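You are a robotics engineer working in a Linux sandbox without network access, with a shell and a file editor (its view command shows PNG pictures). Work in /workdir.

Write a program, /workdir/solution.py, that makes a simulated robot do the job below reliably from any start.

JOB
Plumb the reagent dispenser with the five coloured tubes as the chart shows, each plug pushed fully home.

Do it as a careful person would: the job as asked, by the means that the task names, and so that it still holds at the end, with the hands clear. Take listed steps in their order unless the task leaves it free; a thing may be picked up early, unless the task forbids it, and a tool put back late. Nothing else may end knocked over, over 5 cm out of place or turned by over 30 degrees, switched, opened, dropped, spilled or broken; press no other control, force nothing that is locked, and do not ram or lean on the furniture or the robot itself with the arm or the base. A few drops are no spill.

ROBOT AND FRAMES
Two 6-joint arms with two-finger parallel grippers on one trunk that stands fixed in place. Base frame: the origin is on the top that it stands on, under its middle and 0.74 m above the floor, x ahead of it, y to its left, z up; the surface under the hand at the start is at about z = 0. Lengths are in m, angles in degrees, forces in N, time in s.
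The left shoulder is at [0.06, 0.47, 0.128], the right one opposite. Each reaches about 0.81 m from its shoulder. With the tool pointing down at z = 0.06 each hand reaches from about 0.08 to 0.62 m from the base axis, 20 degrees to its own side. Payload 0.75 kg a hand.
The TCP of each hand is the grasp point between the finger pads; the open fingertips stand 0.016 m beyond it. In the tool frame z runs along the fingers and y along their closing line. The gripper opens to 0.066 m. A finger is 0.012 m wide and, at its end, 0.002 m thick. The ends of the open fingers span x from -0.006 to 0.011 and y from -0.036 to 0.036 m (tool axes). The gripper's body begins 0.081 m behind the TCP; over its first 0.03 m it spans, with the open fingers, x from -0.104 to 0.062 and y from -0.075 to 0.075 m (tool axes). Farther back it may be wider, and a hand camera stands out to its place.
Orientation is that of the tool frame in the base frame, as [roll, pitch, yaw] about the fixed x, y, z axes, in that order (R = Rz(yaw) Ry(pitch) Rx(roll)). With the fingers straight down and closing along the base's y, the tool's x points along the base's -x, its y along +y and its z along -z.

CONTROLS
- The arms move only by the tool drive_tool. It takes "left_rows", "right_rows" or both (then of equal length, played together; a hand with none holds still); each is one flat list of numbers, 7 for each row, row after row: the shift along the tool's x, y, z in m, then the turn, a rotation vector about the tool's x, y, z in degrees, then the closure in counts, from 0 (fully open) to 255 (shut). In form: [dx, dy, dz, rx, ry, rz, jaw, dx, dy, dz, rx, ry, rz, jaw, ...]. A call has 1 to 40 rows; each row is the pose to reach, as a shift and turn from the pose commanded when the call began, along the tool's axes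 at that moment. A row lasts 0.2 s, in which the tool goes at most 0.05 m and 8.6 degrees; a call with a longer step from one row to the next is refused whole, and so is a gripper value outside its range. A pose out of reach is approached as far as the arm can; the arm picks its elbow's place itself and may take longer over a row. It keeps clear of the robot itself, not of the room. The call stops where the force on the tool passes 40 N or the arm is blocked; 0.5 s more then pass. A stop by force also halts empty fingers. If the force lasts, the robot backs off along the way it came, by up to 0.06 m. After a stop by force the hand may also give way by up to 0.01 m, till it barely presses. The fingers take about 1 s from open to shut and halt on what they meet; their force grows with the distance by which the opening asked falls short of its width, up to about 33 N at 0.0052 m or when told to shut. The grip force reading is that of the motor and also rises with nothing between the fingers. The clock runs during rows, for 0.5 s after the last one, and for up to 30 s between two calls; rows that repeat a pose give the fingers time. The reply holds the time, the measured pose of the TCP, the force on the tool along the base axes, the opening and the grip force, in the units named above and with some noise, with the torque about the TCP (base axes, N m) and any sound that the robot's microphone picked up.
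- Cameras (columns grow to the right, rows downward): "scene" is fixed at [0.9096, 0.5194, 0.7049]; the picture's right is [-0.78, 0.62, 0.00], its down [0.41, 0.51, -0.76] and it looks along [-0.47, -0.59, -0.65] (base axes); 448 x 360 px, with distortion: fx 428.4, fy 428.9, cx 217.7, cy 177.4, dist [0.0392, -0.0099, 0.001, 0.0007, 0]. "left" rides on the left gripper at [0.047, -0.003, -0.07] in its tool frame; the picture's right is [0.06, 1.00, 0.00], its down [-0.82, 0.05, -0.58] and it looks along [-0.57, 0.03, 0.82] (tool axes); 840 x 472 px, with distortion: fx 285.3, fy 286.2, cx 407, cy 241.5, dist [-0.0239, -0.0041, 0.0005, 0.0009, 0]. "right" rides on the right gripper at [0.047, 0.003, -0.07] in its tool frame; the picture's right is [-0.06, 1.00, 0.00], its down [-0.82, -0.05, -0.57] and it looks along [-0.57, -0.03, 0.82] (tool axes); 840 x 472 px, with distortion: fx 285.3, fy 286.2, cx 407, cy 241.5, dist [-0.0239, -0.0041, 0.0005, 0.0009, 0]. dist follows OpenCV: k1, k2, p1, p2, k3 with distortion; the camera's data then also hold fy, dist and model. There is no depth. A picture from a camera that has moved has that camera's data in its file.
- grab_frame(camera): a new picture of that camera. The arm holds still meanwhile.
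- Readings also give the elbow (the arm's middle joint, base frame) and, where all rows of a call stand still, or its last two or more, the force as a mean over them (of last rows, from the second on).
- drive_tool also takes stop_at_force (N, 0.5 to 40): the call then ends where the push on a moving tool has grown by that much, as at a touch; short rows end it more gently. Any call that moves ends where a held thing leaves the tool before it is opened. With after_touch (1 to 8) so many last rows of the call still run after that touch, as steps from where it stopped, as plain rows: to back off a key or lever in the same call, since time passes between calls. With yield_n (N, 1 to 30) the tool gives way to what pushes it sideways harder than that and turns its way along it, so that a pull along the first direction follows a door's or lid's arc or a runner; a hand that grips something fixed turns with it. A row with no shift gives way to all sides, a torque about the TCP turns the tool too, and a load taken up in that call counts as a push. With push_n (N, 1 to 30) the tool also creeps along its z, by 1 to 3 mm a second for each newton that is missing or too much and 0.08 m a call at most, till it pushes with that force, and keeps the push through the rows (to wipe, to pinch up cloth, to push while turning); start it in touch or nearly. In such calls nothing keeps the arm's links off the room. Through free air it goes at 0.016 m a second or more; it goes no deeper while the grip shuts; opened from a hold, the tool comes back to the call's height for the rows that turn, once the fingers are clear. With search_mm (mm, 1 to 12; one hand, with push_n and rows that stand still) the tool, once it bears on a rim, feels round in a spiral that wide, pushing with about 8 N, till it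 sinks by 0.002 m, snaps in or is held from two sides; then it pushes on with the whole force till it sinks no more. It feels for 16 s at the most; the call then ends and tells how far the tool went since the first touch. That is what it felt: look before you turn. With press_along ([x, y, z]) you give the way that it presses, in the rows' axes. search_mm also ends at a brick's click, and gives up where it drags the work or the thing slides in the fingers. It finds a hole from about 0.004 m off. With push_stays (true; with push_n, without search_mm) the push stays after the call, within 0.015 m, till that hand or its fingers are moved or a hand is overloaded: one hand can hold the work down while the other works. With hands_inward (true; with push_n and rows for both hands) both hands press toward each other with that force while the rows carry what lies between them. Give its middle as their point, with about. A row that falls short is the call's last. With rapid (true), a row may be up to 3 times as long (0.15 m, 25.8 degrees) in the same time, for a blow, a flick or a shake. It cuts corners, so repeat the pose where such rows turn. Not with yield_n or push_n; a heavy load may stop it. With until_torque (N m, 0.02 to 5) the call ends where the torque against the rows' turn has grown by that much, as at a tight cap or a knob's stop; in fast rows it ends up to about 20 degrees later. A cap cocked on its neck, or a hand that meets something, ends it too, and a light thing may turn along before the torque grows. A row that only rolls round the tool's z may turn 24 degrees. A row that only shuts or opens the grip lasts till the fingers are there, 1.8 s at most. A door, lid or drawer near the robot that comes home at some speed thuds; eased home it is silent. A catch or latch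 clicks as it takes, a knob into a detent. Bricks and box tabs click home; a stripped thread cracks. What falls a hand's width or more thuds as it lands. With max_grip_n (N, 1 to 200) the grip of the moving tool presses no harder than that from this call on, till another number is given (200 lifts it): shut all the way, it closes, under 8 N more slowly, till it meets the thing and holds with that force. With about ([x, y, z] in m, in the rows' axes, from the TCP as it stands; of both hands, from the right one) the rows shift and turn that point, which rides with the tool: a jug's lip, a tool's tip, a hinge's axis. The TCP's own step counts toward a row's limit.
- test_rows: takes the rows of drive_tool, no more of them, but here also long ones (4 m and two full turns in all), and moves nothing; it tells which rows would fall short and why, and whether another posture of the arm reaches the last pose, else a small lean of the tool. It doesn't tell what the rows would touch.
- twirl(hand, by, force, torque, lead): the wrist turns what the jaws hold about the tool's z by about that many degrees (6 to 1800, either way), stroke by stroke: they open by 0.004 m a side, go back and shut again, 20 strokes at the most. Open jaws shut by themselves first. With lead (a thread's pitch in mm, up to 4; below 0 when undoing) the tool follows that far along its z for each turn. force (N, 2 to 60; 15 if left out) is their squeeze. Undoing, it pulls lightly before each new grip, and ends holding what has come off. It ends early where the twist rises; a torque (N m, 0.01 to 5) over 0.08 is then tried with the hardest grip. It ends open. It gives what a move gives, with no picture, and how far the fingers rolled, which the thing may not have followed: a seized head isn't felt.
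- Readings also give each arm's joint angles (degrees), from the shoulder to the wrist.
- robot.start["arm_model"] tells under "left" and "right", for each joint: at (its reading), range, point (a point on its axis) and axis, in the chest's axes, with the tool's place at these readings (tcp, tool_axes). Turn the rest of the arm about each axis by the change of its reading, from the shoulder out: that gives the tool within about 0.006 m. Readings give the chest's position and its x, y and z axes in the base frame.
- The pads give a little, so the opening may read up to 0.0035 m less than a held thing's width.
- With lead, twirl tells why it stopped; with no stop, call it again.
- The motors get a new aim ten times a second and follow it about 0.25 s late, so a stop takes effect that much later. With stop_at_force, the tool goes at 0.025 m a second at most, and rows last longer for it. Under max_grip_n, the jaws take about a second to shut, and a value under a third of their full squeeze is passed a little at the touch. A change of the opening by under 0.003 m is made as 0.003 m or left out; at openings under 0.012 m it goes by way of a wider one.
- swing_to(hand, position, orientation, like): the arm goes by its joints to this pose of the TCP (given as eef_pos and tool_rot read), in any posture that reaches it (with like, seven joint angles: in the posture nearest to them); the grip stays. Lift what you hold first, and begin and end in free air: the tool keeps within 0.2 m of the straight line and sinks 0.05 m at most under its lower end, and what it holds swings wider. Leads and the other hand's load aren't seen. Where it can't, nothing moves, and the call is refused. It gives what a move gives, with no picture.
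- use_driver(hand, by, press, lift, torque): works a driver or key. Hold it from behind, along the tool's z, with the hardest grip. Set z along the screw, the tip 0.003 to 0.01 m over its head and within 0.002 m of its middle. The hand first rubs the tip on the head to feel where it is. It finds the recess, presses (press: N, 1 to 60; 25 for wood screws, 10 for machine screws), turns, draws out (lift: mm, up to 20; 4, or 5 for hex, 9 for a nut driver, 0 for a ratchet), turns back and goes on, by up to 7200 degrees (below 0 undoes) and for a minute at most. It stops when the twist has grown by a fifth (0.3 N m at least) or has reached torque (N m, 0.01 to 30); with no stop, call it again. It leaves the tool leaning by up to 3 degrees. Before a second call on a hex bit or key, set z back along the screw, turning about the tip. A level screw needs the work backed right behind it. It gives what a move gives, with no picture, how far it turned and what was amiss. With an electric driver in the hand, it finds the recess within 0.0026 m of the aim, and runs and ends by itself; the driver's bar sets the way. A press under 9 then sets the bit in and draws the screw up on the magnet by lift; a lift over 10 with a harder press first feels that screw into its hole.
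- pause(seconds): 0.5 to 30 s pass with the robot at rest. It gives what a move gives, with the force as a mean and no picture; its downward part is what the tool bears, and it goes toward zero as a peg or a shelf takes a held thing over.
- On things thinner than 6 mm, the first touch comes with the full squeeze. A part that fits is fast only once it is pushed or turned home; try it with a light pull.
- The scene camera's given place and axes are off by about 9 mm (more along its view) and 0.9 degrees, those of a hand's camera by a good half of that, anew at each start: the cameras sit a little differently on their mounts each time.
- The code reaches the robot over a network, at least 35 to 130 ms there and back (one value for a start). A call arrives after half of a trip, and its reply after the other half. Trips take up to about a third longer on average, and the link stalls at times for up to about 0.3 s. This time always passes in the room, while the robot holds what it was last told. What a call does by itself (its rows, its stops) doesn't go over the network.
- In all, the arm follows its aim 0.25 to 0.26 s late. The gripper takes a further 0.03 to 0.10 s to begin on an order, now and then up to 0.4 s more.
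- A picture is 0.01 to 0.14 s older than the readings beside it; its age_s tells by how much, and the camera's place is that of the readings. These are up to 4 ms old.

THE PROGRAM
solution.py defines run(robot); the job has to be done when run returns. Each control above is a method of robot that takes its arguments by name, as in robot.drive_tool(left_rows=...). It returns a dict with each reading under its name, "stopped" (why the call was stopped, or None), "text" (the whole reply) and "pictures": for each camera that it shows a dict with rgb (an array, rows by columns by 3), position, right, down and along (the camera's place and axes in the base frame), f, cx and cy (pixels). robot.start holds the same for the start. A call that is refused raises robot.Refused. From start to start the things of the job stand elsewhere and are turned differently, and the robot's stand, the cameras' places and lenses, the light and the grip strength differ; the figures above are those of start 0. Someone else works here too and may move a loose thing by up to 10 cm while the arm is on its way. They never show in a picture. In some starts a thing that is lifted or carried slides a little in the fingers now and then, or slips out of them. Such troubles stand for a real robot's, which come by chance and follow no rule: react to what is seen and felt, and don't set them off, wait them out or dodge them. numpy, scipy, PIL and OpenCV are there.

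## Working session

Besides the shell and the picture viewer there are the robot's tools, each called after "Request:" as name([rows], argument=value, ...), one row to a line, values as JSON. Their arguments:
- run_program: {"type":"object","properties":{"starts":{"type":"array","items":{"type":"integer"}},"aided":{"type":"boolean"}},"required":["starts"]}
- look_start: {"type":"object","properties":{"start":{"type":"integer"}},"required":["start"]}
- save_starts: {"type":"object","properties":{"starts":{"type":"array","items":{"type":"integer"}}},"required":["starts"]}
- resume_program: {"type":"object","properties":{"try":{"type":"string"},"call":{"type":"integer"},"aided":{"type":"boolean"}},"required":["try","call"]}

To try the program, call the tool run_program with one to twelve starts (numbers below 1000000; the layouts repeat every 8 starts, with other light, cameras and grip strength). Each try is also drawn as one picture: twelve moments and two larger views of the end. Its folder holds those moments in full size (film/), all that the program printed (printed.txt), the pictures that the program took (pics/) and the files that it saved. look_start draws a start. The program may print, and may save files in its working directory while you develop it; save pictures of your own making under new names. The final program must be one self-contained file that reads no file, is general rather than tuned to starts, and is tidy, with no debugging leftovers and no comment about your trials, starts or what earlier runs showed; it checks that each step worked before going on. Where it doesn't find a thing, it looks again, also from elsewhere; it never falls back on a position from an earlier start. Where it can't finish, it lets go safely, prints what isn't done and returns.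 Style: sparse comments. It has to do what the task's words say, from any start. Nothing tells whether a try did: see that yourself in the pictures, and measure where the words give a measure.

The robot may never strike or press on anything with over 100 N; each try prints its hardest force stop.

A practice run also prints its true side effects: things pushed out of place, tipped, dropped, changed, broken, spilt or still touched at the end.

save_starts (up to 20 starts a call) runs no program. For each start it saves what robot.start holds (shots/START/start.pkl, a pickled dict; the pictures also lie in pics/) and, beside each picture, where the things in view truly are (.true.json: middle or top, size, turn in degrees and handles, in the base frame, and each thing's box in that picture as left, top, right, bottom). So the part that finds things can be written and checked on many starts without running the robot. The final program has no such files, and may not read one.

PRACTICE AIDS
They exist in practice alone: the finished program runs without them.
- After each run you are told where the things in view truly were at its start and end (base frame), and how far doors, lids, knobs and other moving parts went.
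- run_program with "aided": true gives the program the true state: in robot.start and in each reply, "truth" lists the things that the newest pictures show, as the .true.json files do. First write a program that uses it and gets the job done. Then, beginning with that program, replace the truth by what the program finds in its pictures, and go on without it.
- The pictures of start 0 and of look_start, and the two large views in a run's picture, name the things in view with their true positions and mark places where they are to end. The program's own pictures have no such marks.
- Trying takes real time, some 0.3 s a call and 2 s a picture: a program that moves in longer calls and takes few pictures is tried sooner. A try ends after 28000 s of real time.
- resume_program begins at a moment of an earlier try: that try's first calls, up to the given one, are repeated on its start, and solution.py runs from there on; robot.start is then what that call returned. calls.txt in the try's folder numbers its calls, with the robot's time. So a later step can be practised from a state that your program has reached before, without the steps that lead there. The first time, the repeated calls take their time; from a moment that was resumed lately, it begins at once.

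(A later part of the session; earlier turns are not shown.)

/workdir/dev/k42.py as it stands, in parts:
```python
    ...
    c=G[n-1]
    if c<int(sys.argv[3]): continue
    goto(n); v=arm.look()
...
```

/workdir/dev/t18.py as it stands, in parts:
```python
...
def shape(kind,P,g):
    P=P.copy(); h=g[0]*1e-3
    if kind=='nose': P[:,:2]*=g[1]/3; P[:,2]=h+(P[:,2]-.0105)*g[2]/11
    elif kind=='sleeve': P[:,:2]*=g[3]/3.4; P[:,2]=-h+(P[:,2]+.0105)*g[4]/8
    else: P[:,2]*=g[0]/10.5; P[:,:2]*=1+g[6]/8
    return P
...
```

View /workdir/tmp/m1.png

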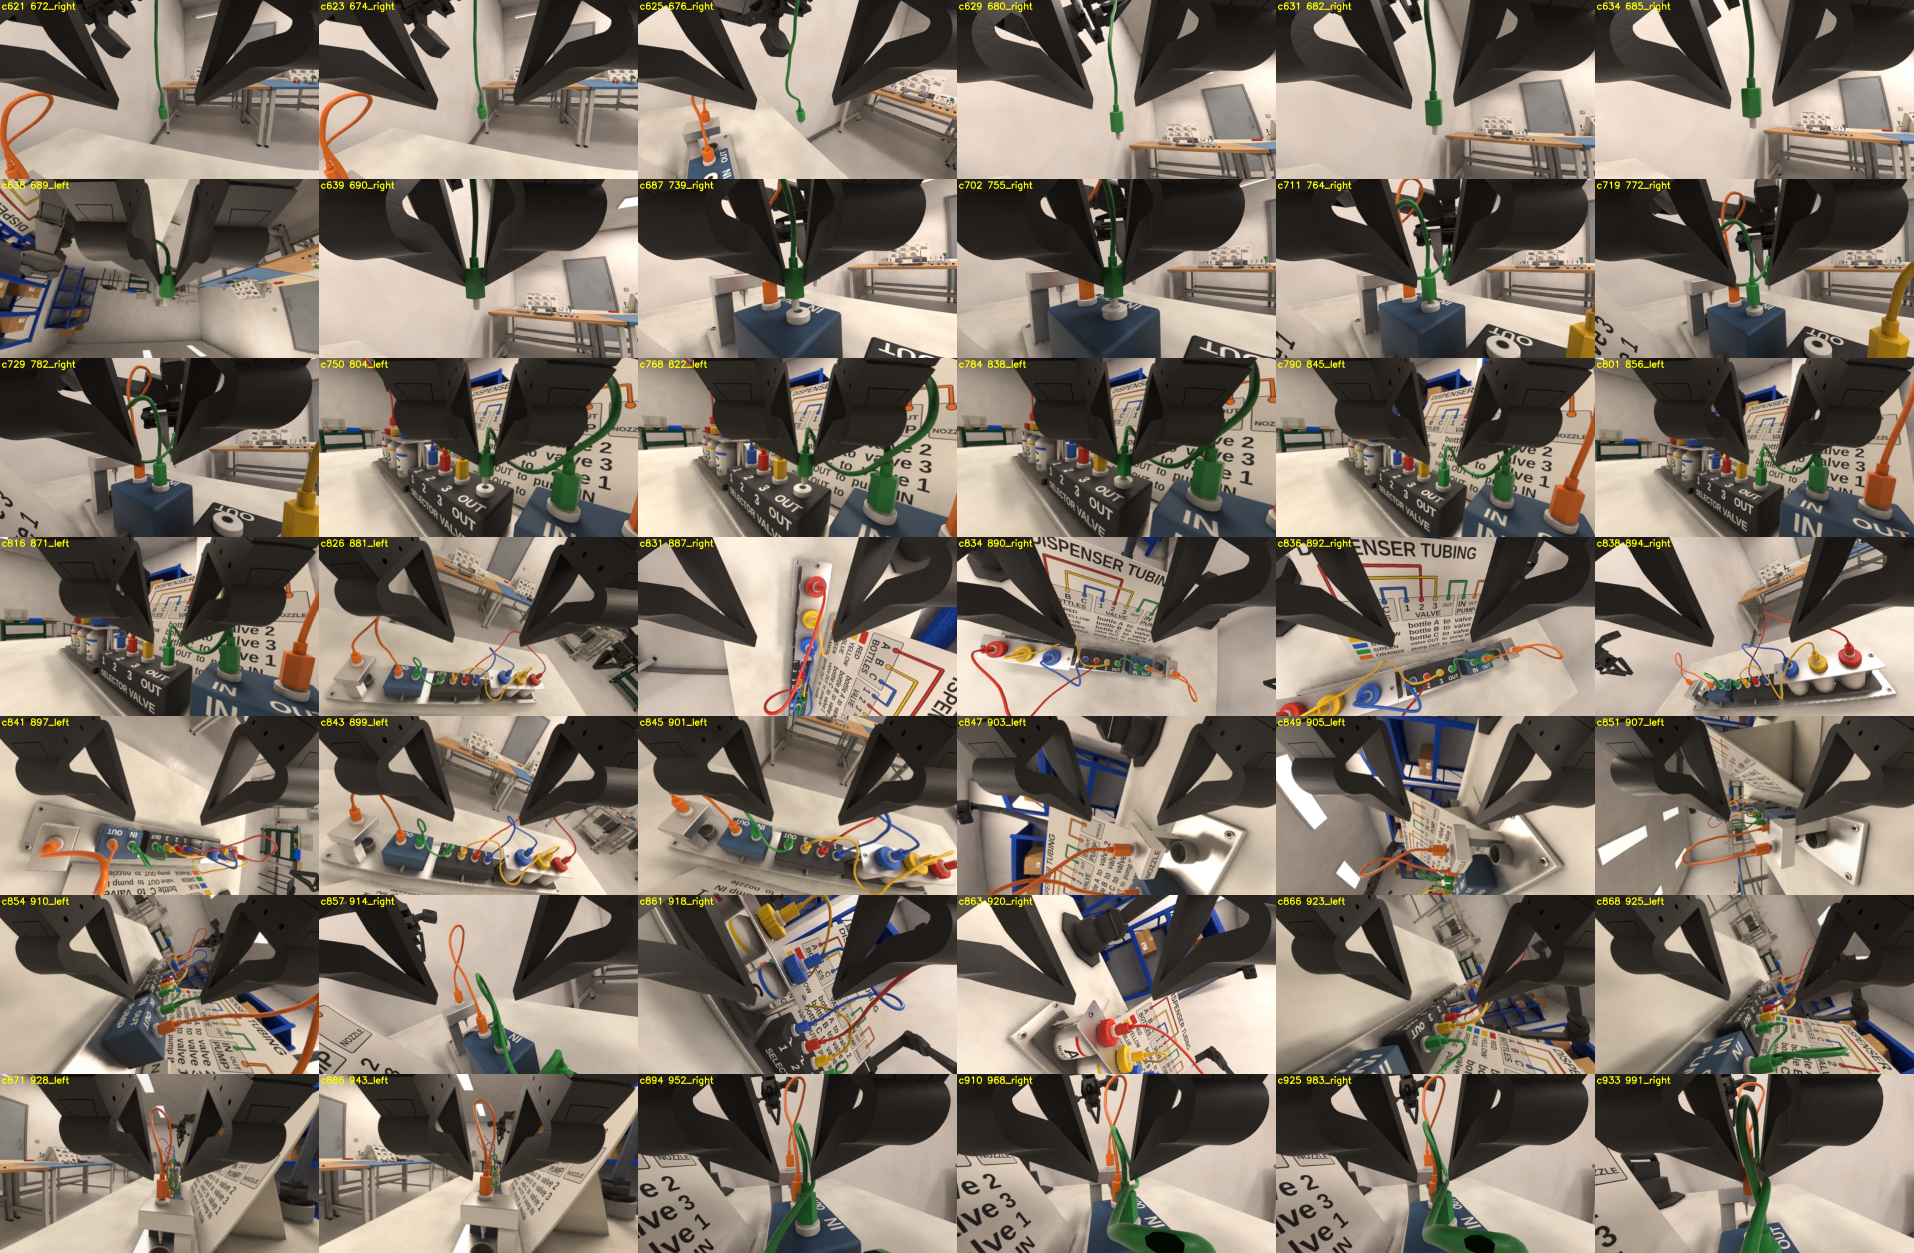

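View /workdir/tmp/m2.png

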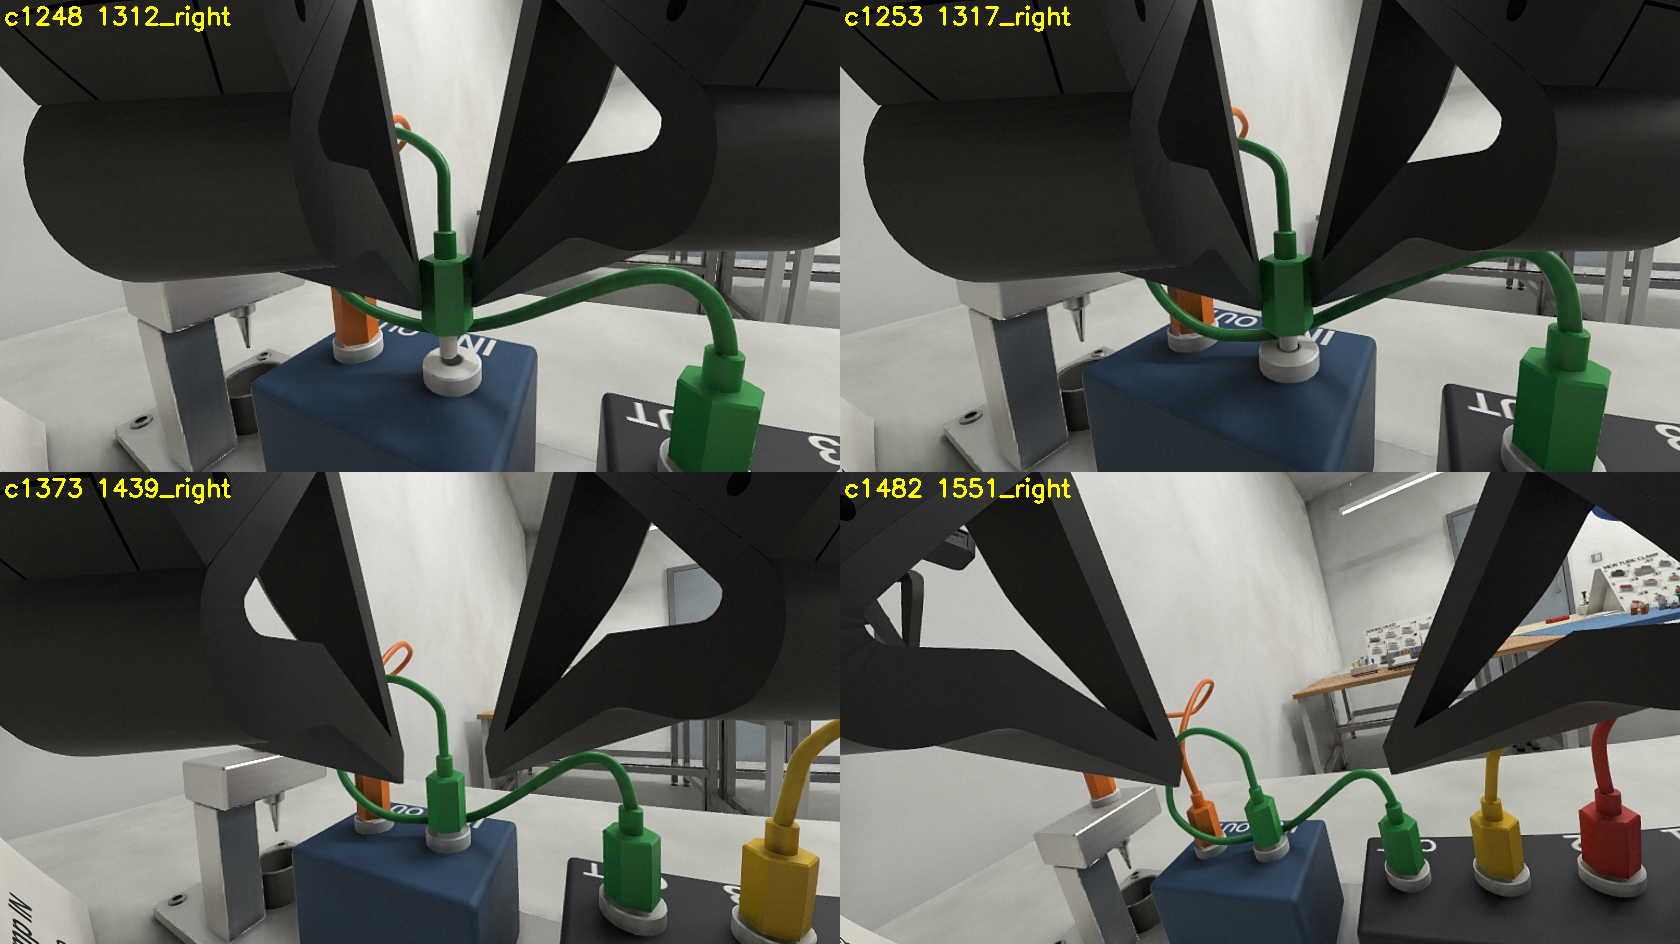

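```bash
cd /workdir/dev; python k42.py 067_start124 right 700 "pump IN" .066 | head -12; cp ../tmp/m.png ../tmp/m1.png; sed -i 's/if c<int(sys.argv\[3\]): continue/if not int(sys.argv[3])<=c<=int(sys.argv[3])+230: continue/' k42.py; python k42.py 067_start124 right 700 "pump IN" .066 >/dev/null; cp ../tmp/m.png ../tmp/m1.png; python k42.py 067_start124 left 740 "pump IN,valve OUT,nozzle" .066; python - <<'E'
import cv2,numpy as np
a,b=cv2.imread('/workdir/tmp/m1.png'),cv2.imread('/workdir/tmp/m.png'); w=max(a.shape[1],b.shape[1])
cv2.imwrite('/workdir/tmp/m.png',cv2.resize(np.vstack([cv2.copyMakeBorder(x,0,0,0,w-x.shape[1],0) for x in (a,b)]),None,fx=.75,fy=.75))
E
sed -n '700,730p;784,817p;868,935p' ../runs/067_start124/calls.txt | sed 's/ s drive_tool//; s/ s grab_frame/G/' | tr '\n' ';'
```

```text
36.15 True
True True True True [ 0.018 -0.032 -0.     0.     0.     0.015 -0.138 -0.047  3.472 -1.415  0.964  0.    -0.     0.    -0.001 -0.    -0.   ]
702 pump IN 24 0.73 [ 0.5 -1.1 -0.1  0.1  0.2  0. ] d8 e15 hd-133 8.6
711 pump IN 32 0.97 [ 1.2 -0.8  0.2  0.1  0.3  0.2] d11 e16 hd-132 5.5
719 pump IN 32 0.97 [ 1.1 -0.8  0.4  0.   0.3  0.2] d13 e19 hd-134 5.1
729 pump IN 31 0.91 [ 0.9 -1.   0.2  0.   0.4  0.2] d12 e16 hd-135 -0.2
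894 pump IN 24 0.73 [ 1.4 -0.9 -1.6  0.4 -0.2  0.3] d9 e26 hd-104 1.4
910 pump IN 8 0.24 [ 1.3 -0.5 -1.1  0.3 -0.3  0.3] d9 e25 hd-105 1.6
925 pump IN 9 0.27 [ 1.2 -0.3 -0.5  0.2 -0.   0. ] d9 e25 hd-104 1.8
1110 pump IN 33 0.97 [ 0.8 -0.3 -0.3 -0.   0.1  0. ] d17 e28 hd-55 0.8
1112 pump IN 33 0.97 [ 1.3 -0.3 -0.3 -0.   0.1  0.1] d16 e31 hd-52 0.8
1115 pump IN 28 0.82 [ 1.8 -0.5 -0.3  0.1  0.1  0.1] d15 e30 hd-47 0.6
53.85 True
True True True True [-0.028 -0.003 -0.     0.     0.     0.021  0.    -0.003 -1.916 -2.332 -1.49   0.     0.     0.     0.001 -0.001  0.   ]
750 pump IN 25 0.64 [ 0.  -0.2 -0.2 -0.1 -0.1 -0.2] d9 e23 hd-3 -0.0
750 valve OUT 32 0.8 [ 0.1 -0.1 -0.1 -0.1 -0.1 -0.2] d12 e25 hd35 14.9
768 pump IN 25 0.64 [ 0.1 -0.1 -0.  -0.1 -0.  -0.2] d9 e24 hd-2 0.0
768 valve OUT 33 0.82 [ 0.1 -0.   0.1 -0.1 -0.  -0.2] d12 e25 hd36 15.3
784 pump IN 27 0.69 [ 0.2 -0.4  0.  -0.1 -0.1 -0.2] d9 e18 hd-3 0.6
784 valve OUT 34 0.85 [ 0.1 -0.3  0.1 -0.1 -0.1 -0.2] d11 e21 hd36 6.0
790 pump IN 29 0.74 [-0.1  0.2 -0.5 -0.2 -0.  -0.3] d12 e24 hd4 0.9
790 valve OUT 36 0.9 [-0.2  0.2 -0.2 -0.2 -0.  -0.3] d14 e24 hd35 -0.2
801 pump IN 28 0.7 [-0.3  0.3 -0.3 -0.1 -0.1 -0.2] d12 e16 hd8 1.2
801 valve OUT 27 0.68 [-0.4  0.3 -0.2 -0.1 -0.1 -0.2] d15 e18 hd35 -0.1
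816 pump IN 28 0.7 [-0.4  0.3 -0.3 -0.2 -0.1 -0.2] d12 e16 hd5 0.7
816 valve OUT 36 0.9 [-0.4  0.3 -0.1 -0.2 -0.1 -0.2] d14 e18 hd34 -0.0
847 nozzle 12 0.35 [-0.4 -0.7  1.4  0.2  0.1  0.1] d15 e21 hd37 3.7
849 nozzle 16 0.47 [ 0.4 -0.6  1.1 -0.1  0.1 -0.1] d18 e6 hd61 4.2
851 nozzle 1 0.03 [ 0.1  0.4 -0.4 -0.3 -0.   0.2] d18 e17 hd122 2.3
854 pump IN 26 0.68 [ 0.4  1.4 -0.5 -0.4 -0.2 -0.2] d19 e17 hd57 0.2
868 pump IN 15 0.6 [-0.2  0.9 -0.1 -0.4 -0.2 -0.1] d13 e26 hd46 0.1
868 valve OUT 29 0.72 [-0.1  0.7  0.1 -0.4 -0.2 -0.1] d19 e22 hd61 0.3
871 nozzle 14 0.41 [ 0.3  0.1  0.6 -0.2  0.1  0.1] d14 e17 hd97 4.0
886 nozzle 16 0.47 [-0.1 -0.   0.1 -0.3  0.   0.1] d14 e15 hd95 0.3
700 1045.7;701 1047.2;702 1047.3G;703 1048.8;704 1050.5;705 1052.1;706 1053.7;707 1055.4;708 1056.7;709 1057.7;710 1058.9;711 1059.0G;712 1060.2;713 1061.3;714 1062.4;715 1063.4;716 1064.4;717 1065.7;718 1066.9;719 1067.0G;720 1068.5;721 1069.5;722 1070.3;723 1071.4;724 1072.8;725 1074.2;726 1075.4;727 1076.5;728 1077.7;729 1077.8G;730 1079.3;784 1143.6G;785 1145.2;786 1146.5;787 1147.7;788 1148.7;789 1149.9;790 1150.1G;791 1151.3;792 1152.3;793 1153.3;794 1154.4;795 1155.4;796 1156.6;797 1157.5 s swing_to;798 1158.9;799 1160.8;800 1161.9;801 1162.0G;802 1163.4;803 1164.4;804 1165.2;805 1166.5;806 1167.9;807 1169.3;808 1170.5;809 1171.8;810 1173.0;811 1174.2;812 1175.4;813 1176.6;814 1177.7;815 1178.9;816 1179.0G;817 1180.4;868 1317.2G;869 1318.6;870 1324.0;871 1324.1G;872 1325.6;873 1326.7;874 1327.5;875 1328.5;876 1330.1;877 1331.5;878 1333.0;879 1334.4;880 1335.8;881 1337.0;882 1338.2;883 1339.5;884 1340.5;885 1341.7;886 1341.8G;887 1343.1;888 1344.2;889 1345.3;890 1346.3;891 1350.2;892 1351.5;893 1358.7;894 1358.8G;895 1360.2;896 1361.2;897 1362.0;898 1363.0;899 1364.5;900 1365.9;901 1367.3;902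 1368.7;903 1370.0;904 1371.2;905 1372.6;906 1373.4 s swing_to;907 1374.5;908 1375.7;909 1378.0;910 1378.1G;911 1379.6;912 1380.6;913 1381.5;914 1384.3;915 1385.8;916 1387.4;917 1389.0;918 1390.7;919 1392.6;920 1394.5;921 1395.4 s swing_to;922 1396.4;923 1397.6;924 1399.9;925 1400.0G;926 1401.5;927 1402.5;928 1403.3;929 1404.5;930 1407.0;931 1409.4;932 1410.6;933 1410.7G;934 1413.1;935 1414.1;
```

View /workdir/tmp/m.png

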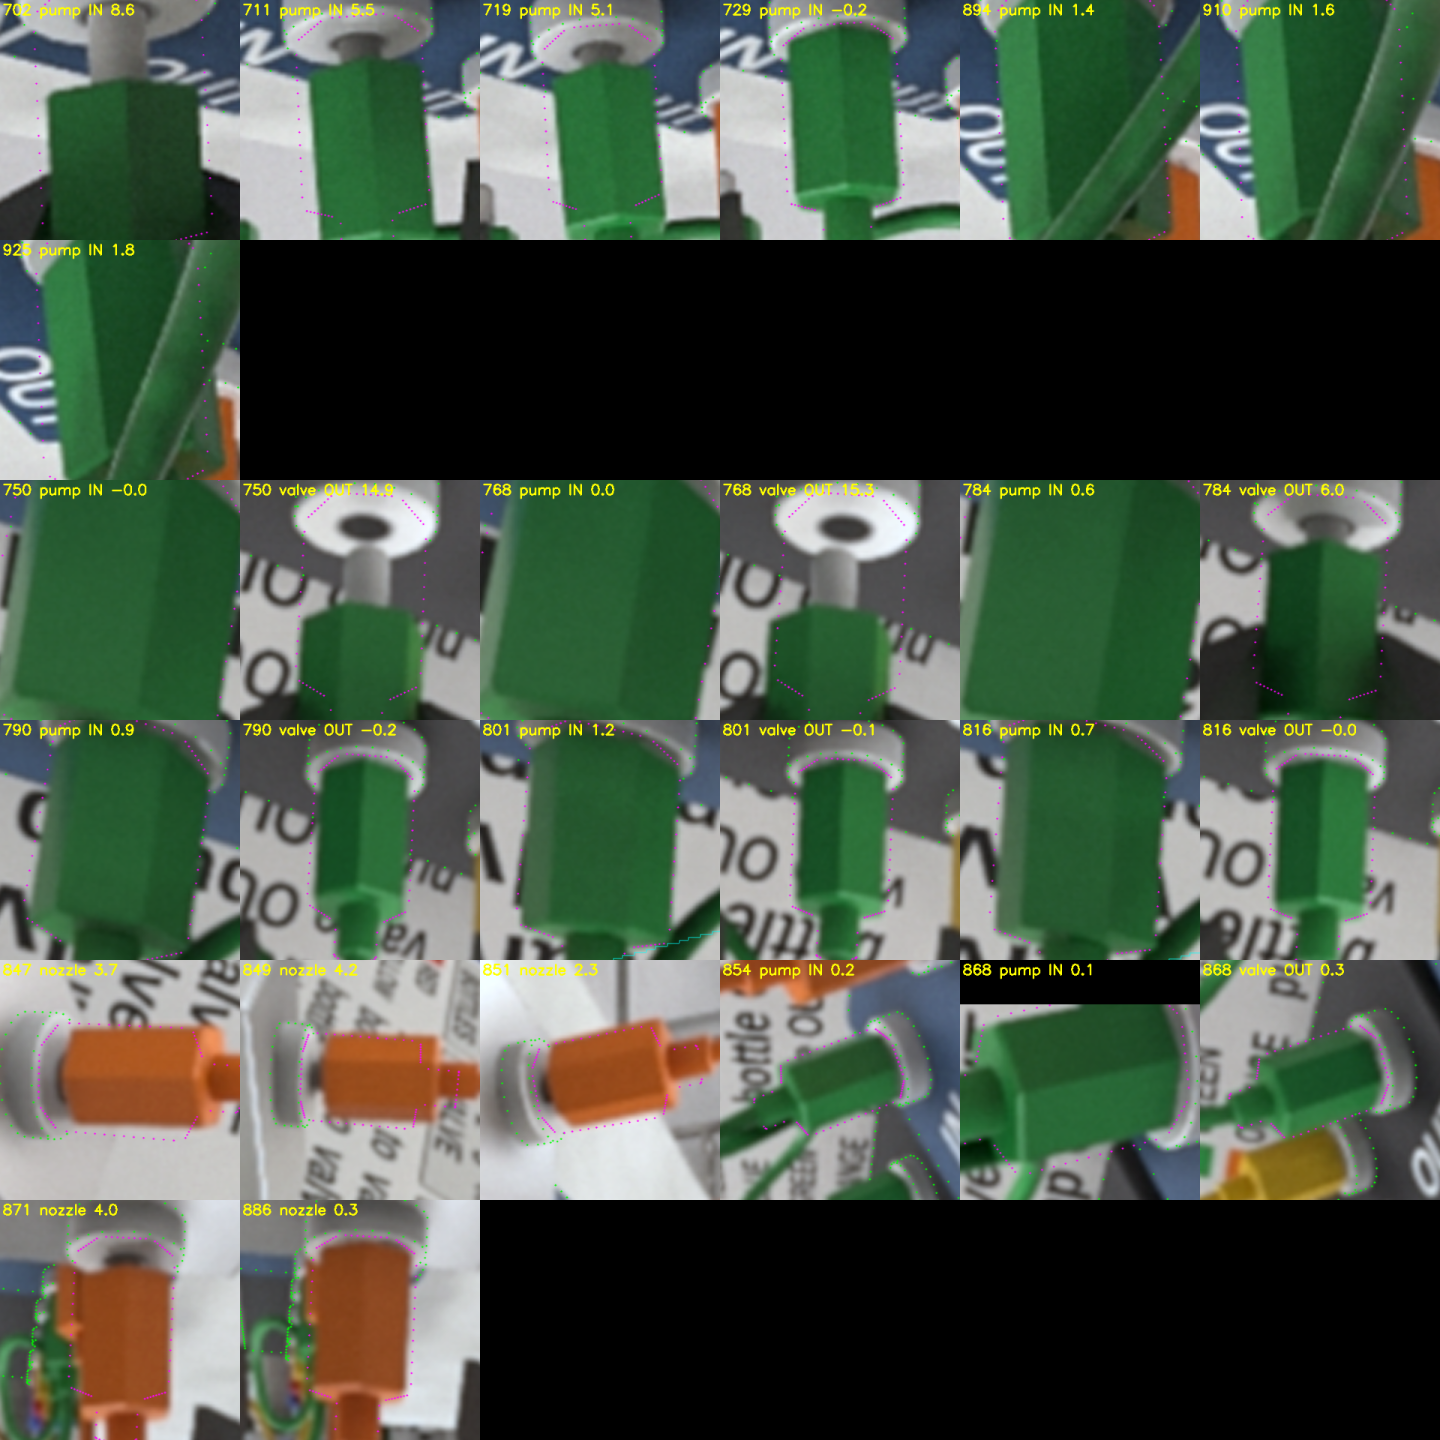

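```bash
cd /workdir/dev; python k42.py 067_start124 right 700 "pump OUT" .066 ; cp ../tmp/m.png ../tmp/m1.png; python k42.py 067_start124 left 740 "pump OUT" .066; python - <<'E'
import cv2,numpy as np
a,b=cv2.imread('/workdir/tmp/m1.png'),cv2.imread('/workdir/tmp/m.png'); w=max(a.shape[1],b.shape[1])
cv2.imwrite('/workdir/tmp/m1.png',cv2.resize(np.vstack([cv2.copyMakeBorder(x,0,0,0,w-x.shape[1],0) for x in (a,b)]),None,fx=.7,fy=.7))
E
python bycall.py 3 .7 067_start124 854,857,866,894,910,925; sed -n '/^class Planner/,/def resting_poses/p' ../src/p8_plan.py | head -130
```

```text
36.15 True
True True True True [ 0.018 -0.032 -0.     0.     0.     0.015 -0.138 -0.047  3.472 -1.415  0.964  0.    -0.     0.    -0.001 -0.    -0.   ]
702 pump OUT 24 0.67 [ 0.4 -1.2 -0.   0.1  0.2  0. ] d12 e11 hd-119 0.4
711 pump OUT 25 0.68 [ 1.2 -0.8  0.2  0.1  0.3  0.2] d15 e12 hd-121 None
719 pump OUT 25 0.69 [ 1.  -0.7  0.3  0.   0.3  0.2] d16 e15 hd-123 -0.2
729 pump OUT 26 0.72 [ 0.9 -1.   0.3  0.   0.4  0.2] d15 e13 hd-124 -0.8
857 pump OUT 33 0.89 [ 0.1 -1.9 -0.4  0.3  0.  -0. ] d17 e29 hd-114 1.6
894 pump OUT 11 0.65 [ 1.4 -0.8 -1.3  0.4 -0.2  0.3] d13 e18 hd-99 1.7
910 pump OUT 15 0.88 [ 1.3 -0.4 -1.   0.3 -0.3  0.3] d13 e18 hd-100 0.3
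925 pump OUT 13 0.76 [ 1.1 -0.2 -0.4  0.2 -0.   0. ] d13 e18 hd-99 None
53.85 True
True True True True [-0.028 -0.003 -0.     0.     0.     0.021  0.    -0.003 -1.916 -2.332 -1.49   0.     0.     0.     0.001 -0.001  0.   ]
790 pump OUT 26 0.74 [-0.   0.2 -0.3 -0.2 -0.  -0.3] d12 e23 hd-16 -0.3
801 pump OUT 24 0.67 [-0.3  0.2 -0.2 -0.1 -0.1 -0.2] d12 e15 hd-12 1.1
816 pump OUT 24 0.71 [-0.3  0.3 -0.2 -0.2 -0.1 -0.2] d12 e15 hd-15 1.1
854 pump OUT 23 0.7 [ 0.4  1.3 -0.2 -0.4 -0.2 -0.2] d16 e20 hd48 1.0
class Planner:
    def __init__(self, room):
        self.room, self.arms = room, room.arms

    def ease(self, arm, tools, gap, solids=None):
        """How much room the arm has with the tool in these poses, in metres; nearness to a joint's limit counts as less."""
        q = arm.chain.solve(tools)
        ease = 0.002 * arm.chain.slack(q).clip(-10, 10)
        able = ease > 0
        if able.any():
            ease[able] = np.minimum(ease[able], self.room.free(arm, q[able], solids, gap=gap, tips=False))
        return ease

    def seat_ease(self, arm, port, grasp, solids):
        """For each of HEADINGS, the room that the arm has while it pushes a plug into the port."""
        seats = seat_frame(port, HEADINGS) @ grasp
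        return np.min([self.ease(arm, tools, 0.02, solids) for tools in (seats.shifted(-0.001 * UP), seats.shifted(0.04 * UP), seats.back(0.035))], 0)

    def brushing(self, arm, tools, gap):
        """What speaks against these poses of the tool, as they are among the fitted tubes."""
        q = arm.chain.solve(tools)
        return np.where(np.isnan(q).any(-1), 1.0, 100 * self.room.brush(arm, np.nan_to_num(q), gap=gap).sum(-1))

    def best_seat(self, arm, port, grasp, partner, near=None):
        """The plug's frame in the port that suits the arm best, and the room it then has; `partner` is the tube's other port."""
        seats = seat_frame(port, HEADINGS)
        ease = self.seat_ease(arm, port, grasp, self.room.solids(set(self.room.plugged) - {port} | {partner}))
        q = arm.chain.solve(seats @ grasp)
        cost = 6 * np.exp(-ease / 0.005) + np.exp(-arm.chain.slack(q) / 15) + 0.5 * level(HEADINGS) @ unit(mouth(partner) - mouth(port))
        tools = seats @ grasp
        cost += sum(self.brushing(arm, way, 0.02) for way in (tools, tools.shifted(0.04 * UP), tools.back(0.05), tools.back(0.1))) / 3
        eyes = (tools @ arm.mount).p + HOVER * UP
        cost += 3 * hidden_by([stem(other)[0] for other in self.room.plugged if other != port], mouth(port), eyes)
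        best = np.argmin(cost + np.nan_to_num(norm(q - (q if near is None else near))) / 200)
        return seats[best], ease[best]

    def seat_room(self, arm, grasp, port, partner):
        """The room that the arm has when it pushes a plug that is held like this into the port; below zero if it can't."""
        sound = 35 < angle(grasp.R[:, 2], UP) < 79 and well_placed(grasp)
        return self.best_seat(arm, port, grasp, partner)[1] if sound else -1.0

    def schedule(self, wanted, plugs, stacked):
        """Orders the tubes and shares out their ports so that the hands have most room: (colour, {arm: port}).

        Other things being equal, upper tubes go before lower ones and outer ones before inner ones.
        """
        bare = {(arm, port): self.seat_ease(arm, port, grasp_pose(), self.room.solids(())) for arm in self.arms for port in PORTS}
        beside = {(arm, port, other): self.seat_ease(arm, port, grasp_pose(), stem(other))
                  for arm, port in bare for other in PORTS if 0 < abs(PORTS[other][0] - PORTS[port][0]) < 0.12}

        def cost(arm, port, taken, done):
            ease = np.min([bare[arm, port]] + [beside.get((arm, port, other), bare[arm, port]) for other in taken], 0).max()
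            arches = sum(np.prod([PORTS[end][0] - PORTS[port][0] for end in wanted[colour]]) < 0 for colour in done)
            return 6 * np.exp(-ease / 0.003) + arches

        plans = {frozenset(): (0.0, [])}
        for count in range(len(COLOURS)):
            for done, (sum_so_far, steps) in [item for item in plans.items() if len(item[0]) == count]:
                taken = [port for colour in done for port in wanted[colour]]
                for colour, (a, b), flip in itertools.product(COLOURS, (self.arms, self.arms[::-1]), (1, -1)):
                    first, second = wanted[colour][::flip]
                    crossed = (a.side == "left") == (PORTS[first][0] < PORTS[second][0])
                    total = sum_so_far + cost(a, first, taken, done) + cost(b, second, taken + [first], done)
                    total += 0.5 * crossed + 2 * first.startswith("bottle") + 0.8 * sum(lower == colour and upper not in done for upper, lower in stacked)
                    total += 0.05 * count * max([0] + [abs(plug.frame.p[1]) for plug in plugs[colour]])
                    if colour not in done and total < plans.get(done | {colour}, (np.inf,))[0]:
                        plans[done | {colour}] = (total, steps + [(colour, {a: first, b: second})])
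        return plans[frozenset(COLOURS)][1]

    def grasps(self, arm, plug, others=(), cord=None, near=None):
        """The arm's ways to take the plug, the best first: cost, the plug's frame, and the tool in it."""
        if plug.lying:
            g = grid(lean=(LEAN, 47, 60, 70, 80, 90, 105, 120), flip=(0, 180), yaw=(0, -12, 12, -24, 24), roll=(0,))
        else:
            g = grid(lean=(LEAN, 47, 59, 65, 75, 90, 115), flip=(0, 180), yaw=(0,), roll=np.arange(0, 360, 10))
        frames = plug_frame(plug.frame.p, plug.axis) @ Pose(np.zeros((len(g["roll"]), 3)), rz(g["roll"]))
        # A hanging plug is taken deeper into the fingers, as it is hard to tell how far off it is.
        grasps = grasp_pose(g["lean"], g["flip"], g["yaw"]).shifted([-0.004 if cord else 0, 0, 0])
        tools = frames @ grasps
        ease = np.minimum(self.ease(arm, tools, 0.03), self.ease(arm, tools.back(0.05), 0.03))
        able = np.nonzero(ease > 0.001)[0]
        q = arm.chain.solve(tools[able])
        apart = [self.room.apart(arm, postures, gap=0.03) for postures in (q, arm.chain.solve(tools[able].back(0.05)))]
        ease[able] = np.minimum(ease[able], np.min(apart, 0) - 0.01)
        cost = np.abs(g["lean"] - LEAN) / 10 + g["flip"] / 60 + np.abs(g["yaw"]) / 12 + 4 * np.exp(-ease / 0.005) + 30 * plug.clutter
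        cost[able] += 2 * np.exp(-self.room.free(arm, q, others, gap=0.028).clip(0) / 0.003) + norm(q - (q if near is None else near)) / 100
        cost[able] += (self.brushing(arm, tools[able], 0.03) + self.brushing(arm, tools[able].back(0.05), 0.03)) / 2
        if cord and len(able):
            cost[able] += 6 * np.exp(-self.room.free(arm, q, [cord], gap=0.036).clip(-0.002) / 0.005)
        return [(cost[k], frames[k], grasps[k]) for k in np.argsort(cost) if ease[k] > 0.001]

    def grasps_for(self, arm, plug, port, partner, **scene):
        """Like `grasps`, with more cost for those that leave little or no room at the port."""
        ways, rooms = [], {}
        for cost, frame, grasp in self.grasps(arm, plug, **scene)[:40]:
            kind = round(angle(grasp.R[:, 2], UP) / 3), grasp.R[1, 1] > 0
            if kind not in rooms:
                rooms[kind] = self.seat_room(arm, grasp, port, partner)
            ways.append((cost + 3 * np.exp(-max(rooms[kind], 0) / 0.004), frame, grasp))
        return sorted(ways, key=lambda way: way[0])

    def pulls(self, plug):
        """Ways to pinch a lying plug at any angle and draw it inward, the best first: the arm, and its tool before and after."""
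        g = grid(lean=(47, 60, 75), flip=(0, 180), yaw=np.arange(0, 360, 12), way=(130, 155, 180, 205, 230))
        starts = plug_frame(plug.frame.p, plug.axis) @ grasp_pose(g["lean"], g["flip"], g["yaw"])
        ends, ways = starts.shifted(0.07 * level(g["way"]) + 0.003 * UP), []
        for arm in self.arms:
            stations = [tools.shifted(rise * UP) for tools in (starts, ends) for rise in (0, 0.04)]
            ease = np.min([self.ease(arm, tools, WIDE) for tools in stations], 0)
            cost = 4 * np.exp(-ease / 0.005) + np.abs(level(g["yaw"])[:, 1]) + np.abs(g["way"] - 180) / 50 + self.brushing(arm, ends, WIDE)
            ways += [(cost[k], arm, starts[k], ends[k]) for k in np.nonzero(ease > 0.003)[0]]
        return [way[1:] for way in sorted(ways, key=lambda way: way[0])]

    def catch_costs(self, arm, place, near):
        """The tool's poses for taking a plug that hangs straight down at the place, and what speaks against each."""
        tools = plug_frame(place + 0 * level(HEADINGS), 0 * level(HEADINGS) - UP, level(HEADINGS)) @ grasp_pose()
        q = np.nan_to_num(arm.chain.solve(tools))
        cost = 6 * np.exp(-self.ease(arm, tools, 0.03).clip(-0.002) / 0.007) + norm(q - near).clip(0, 200) / 100
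        cost += self.brushing(arm, tools, 0.03).clip(0, 20)
        return tools, ndimage.uniform_filter1d(cost, 5, mode="wrap")

    def hanging_holds(self, holder, rotations, offsets, middle, near, avoid):
        """Poses for the holder's tool with the places where the free plug then hangs, the best first.

        With the tool in one of the `rotations`, the free plug hangs at that one's offset from it. The other hand
        has to take it, in a posture like `near`; the tube is then to go to `middle`. Places like those in `avoid` come later.
        """
        catcher = self.room.other(holder)
        g = grid(x=(0.11, 0.14, 0.17), y=np.arange(-0.24, 0.25, 0.03), z=(0.07, 0.1, 0.13, 0.17))
        places = np.c_[g["x"], g["y"], g["z"]]
```

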